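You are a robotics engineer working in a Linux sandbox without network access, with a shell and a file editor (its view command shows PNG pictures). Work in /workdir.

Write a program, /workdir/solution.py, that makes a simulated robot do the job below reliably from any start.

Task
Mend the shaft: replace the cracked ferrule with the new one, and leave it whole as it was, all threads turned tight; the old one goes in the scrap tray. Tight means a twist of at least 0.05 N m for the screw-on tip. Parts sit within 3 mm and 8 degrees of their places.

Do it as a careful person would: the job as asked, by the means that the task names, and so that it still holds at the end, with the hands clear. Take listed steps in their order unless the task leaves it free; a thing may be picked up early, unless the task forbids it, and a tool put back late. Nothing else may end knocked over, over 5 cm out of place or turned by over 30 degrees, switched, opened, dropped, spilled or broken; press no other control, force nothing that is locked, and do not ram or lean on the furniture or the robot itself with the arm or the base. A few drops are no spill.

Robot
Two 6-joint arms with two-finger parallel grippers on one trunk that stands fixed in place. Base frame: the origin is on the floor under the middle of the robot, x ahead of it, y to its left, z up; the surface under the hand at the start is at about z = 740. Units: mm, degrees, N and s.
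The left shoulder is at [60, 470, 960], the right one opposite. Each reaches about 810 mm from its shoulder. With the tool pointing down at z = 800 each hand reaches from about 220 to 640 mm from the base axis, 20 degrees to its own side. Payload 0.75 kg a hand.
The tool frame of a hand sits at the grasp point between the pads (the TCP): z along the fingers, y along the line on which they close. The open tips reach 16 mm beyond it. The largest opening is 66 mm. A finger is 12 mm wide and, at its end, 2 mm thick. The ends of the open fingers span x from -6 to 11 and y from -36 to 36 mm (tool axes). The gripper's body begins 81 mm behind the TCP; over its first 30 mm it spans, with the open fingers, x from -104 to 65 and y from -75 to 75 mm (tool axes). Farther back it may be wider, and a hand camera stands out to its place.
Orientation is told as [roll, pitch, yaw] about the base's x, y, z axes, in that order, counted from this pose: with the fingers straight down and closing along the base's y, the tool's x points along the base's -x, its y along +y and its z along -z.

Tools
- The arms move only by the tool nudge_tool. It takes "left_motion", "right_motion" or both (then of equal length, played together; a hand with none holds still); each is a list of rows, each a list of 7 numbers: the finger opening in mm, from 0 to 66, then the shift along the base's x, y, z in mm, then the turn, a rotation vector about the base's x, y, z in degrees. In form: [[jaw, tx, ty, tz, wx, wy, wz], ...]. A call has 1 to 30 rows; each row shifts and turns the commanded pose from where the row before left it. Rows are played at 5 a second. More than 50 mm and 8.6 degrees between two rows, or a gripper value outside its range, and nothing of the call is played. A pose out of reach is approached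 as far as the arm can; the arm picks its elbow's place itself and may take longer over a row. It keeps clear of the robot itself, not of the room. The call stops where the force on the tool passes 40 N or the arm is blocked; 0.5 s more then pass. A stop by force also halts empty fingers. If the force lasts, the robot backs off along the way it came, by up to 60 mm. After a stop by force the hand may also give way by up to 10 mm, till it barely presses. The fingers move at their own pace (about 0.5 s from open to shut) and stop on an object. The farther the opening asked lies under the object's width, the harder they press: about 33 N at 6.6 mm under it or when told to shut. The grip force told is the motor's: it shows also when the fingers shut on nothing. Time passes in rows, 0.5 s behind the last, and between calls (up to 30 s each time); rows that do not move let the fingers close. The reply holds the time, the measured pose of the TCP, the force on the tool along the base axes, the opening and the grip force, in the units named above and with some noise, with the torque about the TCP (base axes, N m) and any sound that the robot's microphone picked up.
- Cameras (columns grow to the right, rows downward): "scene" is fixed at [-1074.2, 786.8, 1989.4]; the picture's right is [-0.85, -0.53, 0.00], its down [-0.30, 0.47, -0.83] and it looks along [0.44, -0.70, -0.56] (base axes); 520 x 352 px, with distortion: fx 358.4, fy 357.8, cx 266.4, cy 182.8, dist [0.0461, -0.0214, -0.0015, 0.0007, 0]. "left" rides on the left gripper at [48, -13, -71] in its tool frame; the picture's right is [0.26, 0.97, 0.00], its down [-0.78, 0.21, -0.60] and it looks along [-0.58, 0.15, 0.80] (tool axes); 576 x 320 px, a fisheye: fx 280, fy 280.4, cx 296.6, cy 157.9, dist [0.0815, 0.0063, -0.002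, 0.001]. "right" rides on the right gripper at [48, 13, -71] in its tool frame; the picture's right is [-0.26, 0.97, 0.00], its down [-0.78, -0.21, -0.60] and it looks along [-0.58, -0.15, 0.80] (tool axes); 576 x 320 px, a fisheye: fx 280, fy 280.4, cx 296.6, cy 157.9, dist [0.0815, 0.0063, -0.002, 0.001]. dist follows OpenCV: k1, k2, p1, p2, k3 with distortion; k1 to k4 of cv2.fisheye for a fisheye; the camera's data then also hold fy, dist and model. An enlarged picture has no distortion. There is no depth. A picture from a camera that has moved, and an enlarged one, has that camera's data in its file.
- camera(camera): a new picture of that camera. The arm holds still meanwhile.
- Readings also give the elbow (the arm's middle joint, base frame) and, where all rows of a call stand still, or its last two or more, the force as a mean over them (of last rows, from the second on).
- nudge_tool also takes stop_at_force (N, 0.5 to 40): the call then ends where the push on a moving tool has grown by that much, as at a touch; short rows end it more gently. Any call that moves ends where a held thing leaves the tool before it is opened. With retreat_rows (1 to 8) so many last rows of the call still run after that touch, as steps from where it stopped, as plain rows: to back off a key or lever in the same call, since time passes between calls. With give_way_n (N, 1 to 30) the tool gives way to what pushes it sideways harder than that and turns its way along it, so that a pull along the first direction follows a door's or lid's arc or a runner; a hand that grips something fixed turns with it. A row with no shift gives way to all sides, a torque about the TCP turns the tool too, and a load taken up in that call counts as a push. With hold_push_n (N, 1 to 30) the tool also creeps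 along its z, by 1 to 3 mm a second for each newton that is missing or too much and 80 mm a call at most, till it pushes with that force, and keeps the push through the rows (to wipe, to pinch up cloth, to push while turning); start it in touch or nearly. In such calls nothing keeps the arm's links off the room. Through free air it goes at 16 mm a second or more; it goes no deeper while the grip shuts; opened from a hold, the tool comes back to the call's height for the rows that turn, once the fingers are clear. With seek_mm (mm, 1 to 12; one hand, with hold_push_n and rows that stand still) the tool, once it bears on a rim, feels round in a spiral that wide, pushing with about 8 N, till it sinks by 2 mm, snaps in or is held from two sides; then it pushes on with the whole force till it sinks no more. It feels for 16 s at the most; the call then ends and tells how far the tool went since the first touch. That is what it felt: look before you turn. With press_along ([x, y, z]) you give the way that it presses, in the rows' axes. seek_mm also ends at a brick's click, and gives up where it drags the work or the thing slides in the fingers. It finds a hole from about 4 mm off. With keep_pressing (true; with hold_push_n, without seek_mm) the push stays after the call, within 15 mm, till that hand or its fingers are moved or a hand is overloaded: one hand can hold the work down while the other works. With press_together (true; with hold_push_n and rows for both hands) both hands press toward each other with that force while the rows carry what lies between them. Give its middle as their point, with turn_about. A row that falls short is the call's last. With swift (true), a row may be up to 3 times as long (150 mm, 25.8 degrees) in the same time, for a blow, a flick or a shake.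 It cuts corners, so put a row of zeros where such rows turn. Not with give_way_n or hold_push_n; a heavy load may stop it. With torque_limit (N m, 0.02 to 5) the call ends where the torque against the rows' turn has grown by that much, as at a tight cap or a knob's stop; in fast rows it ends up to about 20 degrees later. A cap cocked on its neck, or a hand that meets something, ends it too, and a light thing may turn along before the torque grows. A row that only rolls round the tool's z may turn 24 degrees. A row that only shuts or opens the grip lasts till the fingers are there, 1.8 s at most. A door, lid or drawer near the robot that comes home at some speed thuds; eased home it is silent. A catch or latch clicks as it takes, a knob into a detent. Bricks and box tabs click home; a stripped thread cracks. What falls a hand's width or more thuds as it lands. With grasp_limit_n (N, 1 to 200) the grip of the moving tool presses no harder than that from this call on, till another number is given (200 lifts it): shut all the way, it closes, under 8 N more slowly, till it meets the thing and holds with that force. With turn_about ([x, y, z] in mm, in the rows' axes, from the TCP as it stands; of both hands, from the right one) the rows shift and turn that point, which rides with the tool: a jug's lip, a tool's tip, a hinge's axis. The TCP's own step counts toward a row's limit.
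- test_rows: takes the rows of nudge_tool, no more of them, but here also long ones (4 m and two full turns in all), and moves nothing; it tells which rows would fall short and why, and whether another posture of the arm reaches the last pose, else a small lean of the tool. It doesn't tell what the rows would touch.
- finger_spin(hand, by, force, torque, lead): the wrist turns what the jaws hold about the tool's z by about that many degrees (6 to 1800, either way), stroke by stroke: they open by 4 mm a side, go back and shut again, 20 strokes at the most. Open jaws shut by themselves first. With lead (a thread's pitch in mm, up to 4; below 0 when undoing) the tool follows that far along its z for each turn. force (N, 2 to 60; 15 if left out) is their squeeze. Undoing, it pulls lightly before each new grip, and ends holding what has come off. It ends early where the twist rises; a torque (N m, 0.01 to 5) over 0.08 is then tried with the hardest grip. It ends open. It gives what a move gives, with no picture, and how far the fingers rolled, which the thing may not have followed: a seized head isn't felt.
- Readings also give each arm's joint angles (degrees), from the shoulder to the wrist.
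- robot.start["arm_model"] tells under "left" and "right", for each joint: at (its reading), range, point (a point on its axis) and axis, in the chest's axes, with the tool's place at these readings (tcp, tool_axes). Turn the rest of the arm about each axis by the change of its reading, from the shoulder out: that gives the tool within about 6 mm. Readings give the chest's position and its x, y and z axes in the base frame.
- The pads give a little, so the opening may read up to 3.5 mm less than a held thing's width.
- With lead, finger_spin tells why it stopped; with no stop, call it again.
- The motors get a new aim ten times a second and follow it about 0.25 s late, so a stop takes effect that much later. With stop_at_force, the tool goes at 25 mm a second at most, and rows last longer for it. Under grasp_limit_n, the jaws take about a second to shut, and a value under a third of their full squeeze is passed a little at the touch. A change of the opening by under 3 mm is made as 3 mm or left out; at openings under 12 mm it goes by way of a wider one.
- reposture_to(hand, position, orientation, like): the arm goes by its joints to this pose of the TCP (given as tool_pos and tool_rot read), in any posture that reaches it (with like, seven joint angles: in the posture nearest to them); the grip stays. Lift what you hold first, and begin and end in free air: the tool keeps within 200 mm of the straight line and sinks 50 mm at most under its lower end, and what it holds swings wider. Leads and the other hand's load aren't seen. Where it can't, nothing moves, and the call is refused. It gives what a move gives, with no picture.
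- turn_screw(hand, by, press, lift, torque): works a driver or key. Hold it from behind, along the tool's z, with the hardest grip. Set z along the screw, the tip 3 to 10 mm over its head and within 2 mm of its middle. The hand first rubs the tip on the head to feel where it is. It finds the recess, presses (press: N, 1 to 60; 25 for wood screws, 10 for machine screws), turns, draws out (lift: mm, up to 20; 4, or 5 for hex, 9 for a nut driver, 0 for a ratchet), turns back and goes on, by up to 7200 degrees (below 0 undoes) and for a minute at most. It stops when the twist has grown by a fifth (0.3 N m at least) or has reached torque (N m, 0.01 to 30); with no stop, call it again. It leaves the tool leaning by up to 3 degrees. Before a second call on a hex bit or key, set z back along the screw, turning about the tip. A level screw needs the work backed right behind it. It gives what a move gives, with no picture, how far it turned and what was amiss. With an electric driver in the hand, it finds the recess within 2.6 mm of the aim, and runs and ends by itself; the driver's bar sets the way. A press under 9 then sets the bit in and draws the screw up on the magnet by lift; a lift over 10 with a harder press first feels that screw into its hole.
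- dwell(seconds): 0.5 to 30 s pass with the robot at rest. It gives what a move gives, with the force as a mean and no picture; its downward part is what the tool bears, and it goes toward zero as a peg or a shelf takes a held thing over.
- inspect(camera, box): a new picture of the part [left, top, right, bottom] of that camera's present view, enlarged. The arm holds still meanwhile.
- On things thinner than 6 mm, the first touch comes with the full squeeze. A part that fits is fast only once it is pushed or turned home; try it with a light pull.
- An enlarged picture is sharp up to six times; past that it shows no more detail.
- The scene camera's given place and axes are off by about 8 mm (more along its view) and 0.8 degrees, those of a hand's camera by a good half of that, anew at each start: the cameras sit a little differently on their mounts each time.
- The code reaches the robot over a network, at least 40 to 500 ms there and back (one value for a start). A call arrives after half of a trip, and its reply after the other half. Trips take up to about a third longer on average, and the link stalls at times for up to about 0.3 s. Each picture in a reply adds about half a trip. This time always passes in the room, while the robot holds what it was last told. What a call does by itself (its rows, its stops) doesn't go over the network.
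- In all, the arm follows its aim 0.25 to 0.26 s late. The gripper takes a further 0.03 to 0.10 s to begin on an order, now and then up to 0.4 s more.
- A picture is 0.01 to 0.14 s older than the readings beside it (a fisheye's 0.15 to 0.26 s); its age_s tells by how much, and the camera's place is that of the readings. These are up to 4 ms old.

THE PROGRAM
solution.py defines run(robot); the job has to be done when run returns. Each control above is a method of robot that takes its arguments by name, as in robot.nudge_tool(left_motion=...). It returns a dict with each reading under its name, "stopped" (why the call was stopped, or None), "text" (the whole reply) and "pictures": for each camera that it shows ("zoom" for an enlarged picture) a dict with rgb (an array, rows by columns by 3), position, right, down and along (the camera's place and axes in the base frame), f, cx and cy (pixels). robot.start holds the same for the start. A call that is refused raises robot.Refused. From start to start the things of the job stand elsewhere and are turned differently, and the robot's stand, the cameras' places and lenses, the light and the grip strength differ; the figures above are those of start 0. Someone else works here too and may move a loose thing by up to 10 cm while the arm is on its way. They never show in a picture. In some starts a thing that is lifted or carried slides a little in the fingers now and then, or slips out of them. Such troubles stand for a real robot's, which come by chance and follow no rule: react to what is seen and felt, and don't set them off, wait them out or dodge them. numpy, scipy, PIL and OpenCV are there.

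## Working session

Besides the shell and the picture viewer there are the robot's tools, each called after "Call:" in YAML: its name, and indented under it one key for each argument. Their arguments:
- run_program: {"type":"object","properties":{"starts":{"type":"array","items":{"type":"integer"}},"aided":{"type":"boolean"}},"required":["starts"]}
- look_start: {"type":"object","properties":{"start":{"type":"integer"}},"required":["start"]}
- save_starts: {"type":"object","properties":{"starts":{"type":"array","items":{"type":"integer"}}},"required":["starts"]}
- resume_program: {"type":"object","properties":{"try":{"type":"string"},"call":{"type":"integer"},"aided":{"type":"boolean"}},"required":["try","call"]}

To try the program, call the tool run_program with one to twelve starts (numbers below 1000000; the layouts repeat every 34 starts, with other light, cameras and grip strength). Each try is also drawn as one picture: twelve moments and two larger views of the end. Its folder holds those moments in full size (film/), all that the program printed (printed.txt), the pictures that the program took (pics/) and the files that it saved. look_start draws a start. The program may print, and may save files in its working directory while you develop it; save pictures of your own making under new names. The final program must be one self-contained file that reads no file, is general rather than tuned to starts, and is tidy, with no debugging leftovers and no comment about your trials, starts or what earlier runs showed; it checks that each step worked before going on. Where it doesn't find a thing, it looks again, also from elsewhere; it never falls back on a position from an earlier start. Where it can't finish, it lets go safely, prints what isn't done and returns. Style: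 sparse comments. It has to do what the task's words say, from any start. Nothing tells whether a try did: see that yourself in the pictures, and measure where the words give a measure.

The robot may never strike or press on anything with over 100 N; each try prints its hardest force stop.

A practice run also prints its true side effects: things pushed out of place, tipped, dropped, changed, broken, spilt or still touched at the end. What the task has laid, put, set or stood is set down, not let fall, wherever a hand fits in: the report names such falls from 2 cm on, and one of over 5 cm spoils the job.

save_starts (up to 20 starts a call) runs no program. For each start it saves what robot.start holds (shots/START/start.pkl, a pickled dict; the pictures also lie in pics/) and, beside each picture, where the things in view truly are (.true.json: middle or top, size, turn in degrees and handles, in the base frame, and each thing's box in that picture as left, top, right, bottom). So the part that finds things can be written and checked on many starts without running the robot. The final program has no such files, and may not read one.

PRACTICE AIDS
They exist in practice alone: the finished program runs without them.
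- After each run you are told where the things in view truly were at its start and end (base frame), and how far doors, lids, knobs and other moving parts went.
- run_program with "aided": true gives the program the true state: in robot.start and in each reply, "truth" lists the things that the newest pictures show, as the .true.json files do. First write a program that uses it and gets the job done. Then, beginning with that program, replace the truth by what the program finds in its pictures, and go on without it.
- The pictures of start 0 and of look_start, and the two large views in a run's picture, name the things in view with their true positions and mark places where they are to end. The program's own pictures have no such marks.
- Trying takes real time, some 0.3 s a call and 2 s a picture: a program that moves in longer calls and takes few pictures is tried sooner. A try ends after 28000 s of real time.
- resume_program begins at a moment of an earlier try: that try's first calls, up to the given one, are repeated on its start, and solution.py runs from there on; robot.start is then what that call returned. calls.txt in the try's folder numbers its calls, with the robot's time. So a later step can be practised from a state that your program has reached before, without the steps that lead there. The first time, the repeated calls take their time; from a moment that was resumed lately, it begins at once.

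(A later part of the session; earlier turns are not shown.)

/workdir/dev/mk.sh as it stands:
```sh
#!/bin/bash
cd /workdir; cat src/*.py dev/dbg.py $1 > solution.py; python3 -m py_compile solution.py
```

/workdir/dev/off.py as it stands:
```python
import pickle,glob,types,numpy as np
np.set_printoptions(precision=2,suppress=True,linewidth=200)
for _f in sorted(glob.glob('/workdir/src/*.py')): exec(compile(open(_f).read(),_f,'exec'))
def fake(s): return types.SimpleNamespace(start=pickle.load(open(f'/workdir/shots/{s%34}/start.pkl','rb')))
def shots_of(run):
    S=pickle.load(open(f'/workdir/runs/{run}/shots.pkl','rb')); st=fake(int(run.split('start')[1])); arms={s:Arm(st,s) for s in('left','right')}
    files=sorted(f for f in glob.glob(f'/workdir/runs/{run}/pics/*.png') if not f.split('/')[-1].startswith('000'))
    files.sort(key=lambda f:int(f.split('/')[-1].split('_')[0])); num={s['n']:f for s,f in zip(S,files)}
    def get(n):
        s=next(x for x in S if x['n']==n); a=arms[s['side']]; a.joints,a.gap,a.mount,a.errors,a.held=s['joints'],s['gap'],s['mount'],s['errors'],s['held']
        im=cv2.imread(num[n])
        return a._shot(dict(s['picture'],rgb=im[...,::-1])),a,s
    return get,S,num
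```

Call:
resume_program:
  try: "043_start157"
  call: 278

```text
start 157: the program ran to its end; ended at 853 s after 162 calls; force stops 0; side effects: none; picture: runs/044_start157/film.png
truly, at the start (base frame, mm): new ferrule middle [369.0, 180.0, 759.0], turned -143.0 degrees; brass collar middle [378.0, 5.0, 844.0], turned -90.0 degrees; screw-on tip middle [378.0, 5.0, 854.0], turned -90.0 degrees; cracked ferrule middle [378.0, 5.0, 830.0], turned -90.0 degrees; scrap top [390.0, -142.0, 744.0], turned -77.0 degrees; tip parts board middle [384.0, 189.0, 747.0], turned -124.0 degrees; scrap tray middle [390.0, -142.0, 752.0], turned -77.0 degrees; green tip tin middle [338.0, 400.0, 749.0], turned -90.0 degrees; ferrule leaflet middle [643.0, 32.0, 873.0], turned -79.0 degrees
truly, at the end (base frame, mm): new ferrule middle [378.0, 5.0, 830.0], turned -157.0 degrees; brass collar middle [378.0, 5.0, 844.0], turned -29.0 degrees; screw-on tip middle [298.0, 76.0, 746.0], turned -89.0 degrees; cracked ferrule middle [396.0, -147.0, 754.0], turned -135.0 degrees; scrap top [390.0, -142.0, 744.0], turned -77.0 degrees; card box front wall middle [263.0, 610.0, 741.0], turned to -0.0 degrees (shut 90.0, open 0.0); card box middle [352.0, 610.0, 741.0], turned -90.0 degrees; tip parts board middle [384.0, 189.0, 747.0], turned -124.0 degrees; card box back wall middle [440.0, 610.0, 741.0], turned to -0.0 degrees (shut 90.0, open 0.0); scrap tray middle [390.0, -142.0, 752.0], turned -77.0 degrees; card box lid middle [523.0, 610.0, 741.0], turned to -0.0 degrees (shut 90.0, open 0.0); tip press leaflet middle [698.0, -503.0, 1253.0], turned -90.0 degrees; card box left side middle [352.0, 718.0, 741.0], turned to 0.0 degrees (shut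 90.0, open 0.0)
truly, parts that move: card box right side turns from 90 (shut) to 0 (open) degrees: 0 at the start, 0 to 0 on the way, 0 at the end; card box right front ear turns from 90 (shut) to 0 (open) degrees: -0 at the start, -0 to -0 on the way, -0 at the end; card box right back ear turns from 90 (shut) to 0 (open) degrees: 0 at the start, 0 to 0 on the way, 0 at the end; card box right lid wing turns from 90 (shut) to 0 (open) degrees: 0 at the start, 0 to 0 on the way, 0 at the end; card box back wall turns from 90 (shut) to 0 (open) degrees: -0 at the start, -0 to -0 on the way, -0 at the end; card box lid turns from 90 (shut) to 0 (open) degrees: -0 at the start, -0 to -0 on the way, -0 at the end; card box lid flap turns from 90 (shut) to 0 (open) degrees: 0 at the start, 0 to 0 on the way, 0 at the end; card box front wall turns from 90 (shut) to 0 (open) degrees: -0 at the start, -0 to -0 on the way, -0 at the end
fitted
calls 160 sim 853.1 cpu 30
```

```bash
cd /workdir && grep -n "TROUBLE\|> pick\|> fetch\|> park\|> fit \|> locate\|HOLD" runs/044_start157/log.txt | cut -c1-160; timeout 500 python3 dev/cover.py 120; mkdir -p keep/src044 && cp src/* keep/src044/
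```

```text
43:> locate tip
63:> fit collar
64: > fetch collar [381.24  14.21 840.  ] ..
65:  > locate collar
93:  > park collar
94:   > pick collar [213.3  -28.28 760.57]
107:    HOLD [ 5.44  0.   15.16] 39.93
129:  > locate collar
135:  > pick collar [272.65  25.06 759.86]
148:   HOLD [ 3.95  0.   15.3 ] 12.15
25 tip [ 387.18 -168.72  746.  ] [-40.82 -23.72] stand blk  11 tray   3 leaf 100
27 tip [564.26 -72.4  746.5 ] [  86.26 -177.4 ] 133 blk 132 tray  38 leaf   7
0 tip [459.78  32.84 746.  ] [31.78 27.84] stand blk   1 tray 126 leaf  61
3 tip [392.58 -70.36 746.5 ] [-35.42 -75.36] -177 blk  32 tray   0 leaf 199
19 new ferrule [535.58  59.21 750.5 ] [ 57.58 -45.79] 0 blk  24 tray  11 leaf 112
25 collar [ 346.38 -255.94  748.  ] [ -81.62 -110.94] stand blk  67 tray   6 leaf 133
18 tip [461.3  -72.03 746.  ] [ 33.3  -27.03] stand blk   3 tray  53 leaf  97
19 new ferrule [533.44  66.65 750.5 ] [ 55.44 -38.35] -176 blk  21 tray   8 leaf 113
8 of 120 71.24670267105103
```

```bash
cd /workdir && cat src/20_vision.py src/25_bench.py
```

```text
# ---------------------------------------------------------------- pictures

class Shot:
    """A hand camera's picture and the pose of the eye that took it."""

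    def __init__(self, picture, eye):
        self.rgb = np.asarray(picture["rgb"])[..., :3].astype(np.float32)
        self.smooth = cv2.GaussianBlur(self.rgb, (0, 0), 1.0)
        self.focal = np.array([picture["f"], picture.get("fy", picture["f"])])
        self.centre = np.array([picture["cx"], picture["cy"]])
        self.bend = np.array(picture["dist"]) if picture.get("model") == "fisheye" else None
        self.size = np.array(self.rgb.shape[1::-1])
        self.clear = np.ones(self.rgb.shape[:2], np.uint8)
        self.eye = eye

    def _bent(self, angle):
        return angle * (1 + sum(k * angle ** (2 * i + 2) for i, k in enumerate(self.bend[:4])))

    def project(self, points):
        flat, depth = points[..., :2], points[..., 2:]
        if self.bend is None:
            return flat / np.maximum(depth, 1.0) * self.focal + self.centre
        spread = np.maximum(np.linalg.norm(flat, axis=-1, keepdims=True), 1e-9)
        return flat / spread * self._bent(np.arctan2(spread, depth)) * self.focal + self.centre

    def ray(self, pixels):
        flat = (np.asarray(pixels, float) - self.centre) / self.focal
        if self.bend is None:
            return unit(np.concatenate([flat, np.ones_like(flat[..., :1])], -1))
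        angles = np.linspace(0, 1.5, 300)
        angle = np.interp(np.linalg.norm(flat, axis=-1, keepdims=True), self._bent(angles), angles)
        return np.concatenate([unit(flat) * np.sin(angle), np.cos(angle)], -1)

    def shows(self, pixels):
        inside = ((pixels > 2) & (pixels < self.size - 3)).all(-1)
        at = np.clip(pixels, 0, self.size - 1).astype(int)
        return inside & (self.clear[at[..., 1], at[..., 0]] > 0)

    def colours(self, pixels):
        grid = np.asarray(pixels, np.float32)
        rows = grid.reshape(-1, grid.shape[-2], 2)
        found = cv2.remap(self.smooth, rows, None, cv2.INTER_LINEAR, borderMode=cv2.BORDER_REPLICATE)
        return found.reshape(*grid.shape[:-1], 3)

    def pixels(self, points):
        return self.project(carry(inverse(self.eye), points))

    def tones(self, points, mat):
        """Redness, blueness and lightness at these points, against the mat's colour."""
        red, green, blue = np.moveaxis(np.log((self.colours(self.pixels(points)) + 4) / (mat + 4)), -1, 0)
        return np.stack([red - green, blue - green, green], -1).astype(np.float32)

    def mat_colour(self):
        red, green, blue = np.moveaxis(self.smooth, 2, 0)
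        greens = self.smooth[(green ** 2 > 1.22 * red * blue) & (green > np.maximum(red, 45)) & (green > blue)]
        return np.median(greens, 0) if len(greens) > 3000 else None

    def cover(self, points, margin):
        outline = cv2.convexHull(np.clip(self.pixels(points), -9000, 9000).astype(np.int32))
        cv2.fillConvexPoly(self.clear, outline, 0)
        cv2.polylines(self.clear, [outline], True, 0, 2 * margin + 1)


# A model maps the eye's place in the thing's frame to its visible edges: rows of point and tangent.

def line(a, b, count):
    points = np.linspace(a, b, count + 2)[1:-1]
    return np.c_[points, np.tile(unit(np.subtract(b, a, dtype=float)), (count, 1))]


def arc(centre, radius, middle, half, count):
    angle = np.radians(middle + np.linspace(-half, half, count, endpoint=half < 180))
    cos, sin, zero = np.cos(angle), np.sin(angle), np.zeros(count)
    return np.c_[np.c_[cos, sin, zero] * radius + centre, -sin, cos, zero]


def flanks(eye, radius, low, high, count):
    spread = np.degrees(np.arccos(min(1.0, radius / max(norm(eye[:2]), 1e-6))))
    feet = arc((0, 0, 0), radius, bearing(eye), spread, 2)[:, :3]
    return np.vstack([line(foot + low * UP, foot + high * UP, count) for foot in feet])


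def dome_edges(eye, top):
    radius = (RADIUS ** 2 + DOME_HEIGHT ** 2) / (2 * DOME_HEIGHT)
    way = eye - UP * (top - radius)
    axes = turn(UP * bearing(way)) @ turn((0, np.degrees(np.arccos(unit(way)[2])), 0))
    nearer = radius ** 2 / norm(way)
    ring = arc(UP * nearer, np.sqrt(max(radius ** 2 - nearer ** 2, 0)), 180, 30, 22)
    ring = np.c_[ring[:, :3] @ axes.T + UP * (top - radius), ring[:, 3:] @ axes.T]
    return ring[ring[:, 2] > top - DOME_HEIGHT]


def unhidden(edges, eye, radius, low, high):
    """The edges that an upright cylinder on the z axis does not hide."""
    start = edges[:, :3]
    way = eye - start
    square = (way[:, :2] ** 2).sum(1)
    middle = -(start[:, :2] * way[:, :2]).sum(1) / square
    spare = middle ** 2 - ((start[:, :2] ** 2).sum(1) - radius ** 2) / square
    half = np.sqrt(np.maximum(spare, 0))
    ends = start[:, 2] + np.clip([middle - half, middle + half], 0, 1) * way[:, 2]
    hidden = (spare > 0) & (middle + half > 0) & (ends.max(0) > low) & (ends.min(0) < high)
    return edges[~hidden]


def finger_edges(gap):
    edges = []
    for side in (-1, 1):
        near = np.array([8.64, side * gap / 2, FINGERTIP])
        far = np.array([-1.2, side * (gap / 2 - 0.15), FINGERTIP - 0.5])
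        outer = near + (0, side * 1.78, -0.45)
        edges += [line(near, far, 20), line(near, outer, 4),
                  line(far, far + 22 * np.array([-0.358, side * 0.1, -1]), 20),
                  line(outer, outer + 18 * np.array([0.222, side * 0.4, -1]), 20)]
    return np.vstack(edges)


def finger_hulls(gap):
    """Convex pieces of the two fingers, each given by cross-sections: z, then the ranges of x and y."""
    pieces = [[(16, -1.2, 8.7, -0.1, 1.8), (-32, -18.5, 19.8, 1.0, 22)],
              [(-30, -18, 20, 1.0, 22), (-42, -23, 28, 1.5, 25), (-54, -25, 30, 2, 26), (-62, -23, 26, 2, 26)],
              [(-60, -21, 22, 2, 26), (-81, -21, 22, 2, 26)]]
    return [np.array([(x, side * (gap / 2 + y), z) for z, *span in piece for x in span[:2] for y in span[2:]])
            for piece in pieces for side in (-1, 1)]


def block_edges(eye, level):
    """The clamp block and the shaft, built up to this level; the frame lies on the table under the shaft."""
    toward = bearing(eye)
    corners = np.array([[23.8, 37.05, 24.95], [23.8, -37.05, 24.95],
                        [-23.8, -37.05, 24.95], [-23.8, 37.05, 24.95]])
    flat = [arc((x, y, 26.25), 3.5, 0, 180, 18) for x in (-15, 15) for y in (-29.05, 29.05)]
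    for a, b in zip(corners, np.roll(corners, 1, 0)):
        if (eye - a)[:2] @ (a + b)[:2] < 0:
            flat.append(line(a, b, 24))
    edges = [unhidden(np.vstack(flat), eye, RADIUS + 0.8, 25, 120), flanks(eye, 6.53, 38, 79, 16),
             arc((0, 0, 25.8), 10.95, toward, 80, 30), arc((0, 0, 28.95), 6.6, toward, 65, 14)]
    edges += [arc(UP * seam, RADIUS, toward, 65, 14) for seam in (80, 100, 108) if seam <= level]
    if level > 80:
        edges.append(flanks(eye, RADIUS, 81, min(level, 108) - 1, 12))
    else:
        edges.append(flanks(eye, 4.0, 88, 98, 6))
    if level < STUD_TOP:
        edges.append(flanks(eye, 2.5, max(level, 102), 112, 6))
    return np.vstack(edges)


def on_picture(shot, model, pose):
    edges = model(inverse(pose)[:3, 3])
    points = edges[:, :3]
    pixels = shot.project(carry(pose, points))
    along = unit(shot.project(carry(pose, points + 0.05 * edges[:, 3:])) - pixels)
    return points, pixels, along[:, ::-1] * (-1, 1)


def edge_peaks(shot, pixels, normals, reach):
    """Offsets along the normals, and the strength of the colour edge at each (0 where none)."""
    steps = np.arange(-reach - 2, reach + 2.1, 0.5)
    across = pixels[:, None] + steps[None, :, None] * normals[:, None]
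    sideways = (normals[:, ::-1] * (-1.5, 1.5))[:, None]
    before, middle, after = (shot.colours(across + k * sideways) for k in (-1, 0, 1))
    slope = np.linalg.norm(np.gradient(before + middle + after, axis=1), axis=2) / 1.5
    skew = np.linalg.norm(after - before, axis=2) / 3
    left, peak, right = slope[:, :-4], slope[:, 2:-2], slope[:, 4:]
    is_peak = (peak >= slope[:, 1:-3]) & (peak > slope[:, 3:-1]) & (peak > 1.6) & (skew[:, 2:-2] < 0.5 * peak)
    shift = np.clip(0.5 * (left - right) / np.minimum(left - 2 * peak + right, -1e-6), -0.5, 0.5)
    return steps[2:-2] + shift, np.where(is_peak, peak, 0.0)


def fit_edges(shot, model, pose, leeway, reaches=(10, 6, 3, 2), anchor=None):
    """Refine a thing's pose in the camera; gives it and the share of its edges that were found.

    leeway is how far the pose may be from anchor, along and about the thing's own axes.
    """
    anchor = pose if anchor is None else anchor
    stiffness = 1.0 / np.square(leeway)
    support = 0.0
    for reach in reaches:
        points, pixels, normals = on_picture(shot, model, pose)
        seen = shot.shows(pixels)
        if seen.sum() < 16:
            return pose, 0.0
        points, pixels, normals = points[seen], pixels[seen], normals[seen]
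        offsets, strength = edge_peaks(shot, pixels, normals, reach)
        slopes = np.stack([((shot.project(carry(pose @ twist(step), points)) - pixels) * normals).sum(1)
                           for step in 0.02 * np.eye(6)], 1) / 0.02
        drift = untwist(inverse(anchor) @ pose)
        merit = strength / (strength + 4.0)
        rows, change = np.arange(len(points)), np.zeros(6)
        for width in np.geomspace(reach, max(0.7, reach / 4), 6):
            misses = offsets - (slopes @ change)[:, None]
            weights = merit / (1 + (misses / width) ** 2) ** 2
            best = weights.argmax(1)
            weighted = slopes.T * weights[rows, best] / max(1.0, width)
            change = np.linalg.solve(weighted @ slopes + np.diag(stiffness),
                                     weighted @ offsets[rows, best] - stiffness * drift)
        pose = pose @ twist(change)
        support = float(((abs(offsets - (slopes @ change)[:, None]) < 1.2) & (strength > 0)).any(1).mean())
    return pose, support


def search_edges(shot, model, poses, reach, keep=1, shrink=3):
    """Slide each guessed pose over the picture by up to reach pixels; gives the best few, moved there."""
    small = cv2.resize(shot.rgb, None, fx=1 / shrink, fy=1 / shrink, interpolation=cv2.INTER_AREA)
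    down, right = np.gradient(cv2.GaussianBlur(small, (0, 0), 0.7), axis=(0, 1))
    field = ((right + 1j * down) ** 2).sum(2)
    field *= cv2.resize(shot.clear, small.shape[1::-1], interpolation=cv2.INTER_NEAREST) / (abs(field) + 40)
    span = int(reach / shrink) + 1
    side = 2 * span + 1
    field = np.pad(field, side).astype(np.complex64)
    found = []
    for pose in poses:
        _, pixels, normals = on_picture(shot, model, pose)
        corners = np.round((pixels + 0.5) / shrink - 0.5).astype(int) + side - span
        total = np.zeros((side, side), np.float32)
        for (u, v), normal in zip(corners, ((normals @ (1, -1j)) ** 2).astype(np.complex64)):
            if 0 <= u <= field.shape[1] - side and 0 <= v <= field.shape[0] - side:
                total += (field[v:v + side, u:u + side] * normal).real
        for _ in range(keep):
            v, u = np.unravel_index(total.argmax(), total.shape)
            middle = pixels.mean(0)
            old, new = shot.ray(middle), shot.ray(middle + shrink * (np.array([u, v]) - span))
            found.append((total[v, u] / len(pixels), frame(axes=turn(np.degrees(np.cross(old, new)))) @ pose))
            total[max(v - 3, 0):v + 4, max(u - 3, 0):u + 4] = -1e9
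    return [pose for _, pose in sorted(found, key=lambda item: -item[0])[:keep]]


# ---------------------------------------------------------------- the bench from above

CELL = 1.5
GRID = np.dstack(np.mgrid[170:720:CELL, -420:520:CELL])


def plane(height):
    return np.dstack([GRID, np.full(GRID.shape[:2], TABLE + height)])


def likeness(tones, hue, width):
    return np.exp(-(np.square(tones[..., :2] - np.float32(hue)).sum(-1) / width ** 2) ** 2)


def disc(outer, inner=-1.0):
    span = np.arange(-int(outer / CELL), int(outer / CELL) + 1) * CELL
    radius = np.hypot(*np.meshgrid(span, span))
    return ((radius <= outer) & (radius > inner)).astype(np.uint8)


def peaks(score, count, apart):
    """The best cells of a map, as (score, index)."""
    score, found = score.copy(), []
    for _ in range(count):
        cell = np.unravel_index(score.argmax(), score.shape)
        found.append((float(score[cell]), cell))
        score[np.linalg.norm(GRID - GRID[cell], axis=2) < apart] = -np.inf
    return found


class TopView:
    """Pictures laid onto a level plane over the table."""

    def __init__(self, shots, height):
        cells = plane(height)
        self.layers = []
        for shot in shots:
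            mat = shot.mat_colour()
            weight = shot.shows(shot.pixels(cells)) * (300 / np.linalg.norm(cells - shot.eye[:3, 3], axis=2)) ** 6
            self.layers.append((shot.tones(cells, 128 if mat is None else mat), weight * (mat is not None)))
        self.weight = sum(weight for _, weight in self.layers) + 1e-12
        self.seen = (self.weight > 1e-6).astype(np.float32)
        self.tones = np.float32(sum(tones * (weight / self.weight)[..., None] for tones, weight in self.layers))
        self.mat = self.seen * likeness(self.tones, MAT, 0.15)
        self.grey = self.seen * likeness(self.tones, (0.18, 0.14), 0.12)

    def rectangle(self, inside, size):
        """For each cell, how well a rectangle of this kind, lying on the mat, fits there, and its yaw."""
        span = np.arange(-56, 57) * CELL
        offsets = np.dstack(np.meshgrid(span, span, indexing="ij"))
        yaws, scores = np.arange(-90, 90, 7.5), []
        for yaw in yaws:
            outside = (abs(offsets @ turn(UP * yaw)[:2, :2]) - np.divide(size, 2)).max(2)
            score = 1.0
            for layer, kernel in ((inside, outside < 0), (self.mat, (outside > 2) & (outside < 12))):
                kernel = kernel / kernel.sum()
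                score = score * cv2.filter2D(layer, -1, kernel) / np.maximum(cv2.filter2D(self.seen, -1, kernel), 0.8)
            scores.append(score)
        return np.max(scores, 0), yaws[np.argmax(scores, 0)]

    def tray(self):
        steel = self.seen * likeness(self.tones, STEEL, 0.11) * (self.tones[..., 2] < 0.33)
        score, yaw = self.rectangle(steel, TRAY[:2])
        (best, cell), = peaks(score, 1, 0)
        return best, frame((*GRID[cell], TABLE), turn(UP * yaw[cell]))

    def leaflet(self):
        """The middle of the leaflet's foot, x pointing behind it, and how far it may reach to each side."""
        paper = self.grey * (self.tones[..., 2] > 0.1) > 0.4
        behind = cv2.filter2D(self.mat, -1, np.ones((45, 1)) / 45, anchor=(0, 0))
        foot = GRID[np.roll(paper, -2, 0) & np.roll(self.mat > 0.5, 2, 0) & (behind < 0.12)]
        best = foot[:0]
        for yaw in np.arange(-45, 45.1, 1.0):
            local = foot @ turn(UP * yaw)[:2, :2]
            counts = np.convolve(np.histogram(local[:, 0], np.arange(0, 900))[0], np.ones(7), "same")
            if counts.max() > len(best):
                best, axes = local[abs(local[:, 0] - counts.argmax() - 0.5) <= 3.5], turn(UP * yaw)
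        if len(best) < 280:
            return None
        low, high = np.percentile(best[:, 1], (1, 99))
        middle = axes @ (np.median(best[:, 0]), (low + high) / 2, TABLE)
        return frame(middle, axes), max(LEAFLET_WIDTH - (high - low) / 2, LEAFLET_WIDTH / 2)

    def room(self):
        """Each cell's distance from anything that is not bare mat."""
        bare = (cv2.GaussianBlur(self.mat, (0, 0), 1.5) > 0.6).astype(np.uint8)
        return cv2.distanceTransform(np.pad(bare, 1), cv2.DIST_L2, 5)[1:-1, 1:-1] * CELL

    def bounds(self):
        """The cells within the mat's outline."""
        inside = np.zeros(GRID.shape[:2], np.uint8)
        return cv2.fillConvexPoly(inside, cv2.convexHull(np.argwhere(self.room().T > 6).astype(np.int32)), 1)

    def specks(self, hue):
        """How much each cell looks like a small thing of this hue."""
        total = 0.0
        for tones, weight in self.layers:
            scaled = np.clip(tones * (250, 250, 70) + 128, 0, 255).astype(np.uint8)
            odd = np.linalg.norm(scaled.astype(np.float32) - cv2.medianBlur(scaled, 25), axis=2)
            odd = cv2.GaussianBlur(np.minimum(odd, 50) * (weight > 0), (0, 0), 2.0)
            ring = disc(20, 16)
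            lone = odd - 0.3 * cv2.dilate(odd, ring) - 0.7 * cv2.filter2D(odd, -1, ring / ring.sum())
            alike = cv2.GaussianBlur(likeness(tones, hue, 0.14 + 0.4 * norm(np.subtract(hue, WHITE))), (0, 0), 2.0)
            total = total + cv2.dilate(np.maximum(lone, 0) * (0.2 + alike), disc(4)) * weight / self.weight
        return total


def sight_shaft(shot, near=None):
    """The likeliest place, as (score, pose), of a grey block near a guess or else under a blue tip."""
    low, high = TopView([shot], 25), TopView([shot], 118)
    score, yaw = low.rectangle(low.grey, BLOCK[:2])
    if near is None:
        blue = (high.tones[..., 1] - high.tones[..., 0] > 0.25) * high.seen
        score *= 0.4 + 0.6 * cv2.dilate(cv2.blur(blue, (6, 6)), disc(15))
    else:
        score *= np.linalg.norm(GRID - near[:2, 3], axis=2) < 55
    (best, cell), = peaks(score, 1, 0)
    return best, frame((*GRID[cell], TABLE), turn(UP * yaw[cell]))
```

```bash
cd /workdir && dev/mk.sh
```

```text
(no output)
```

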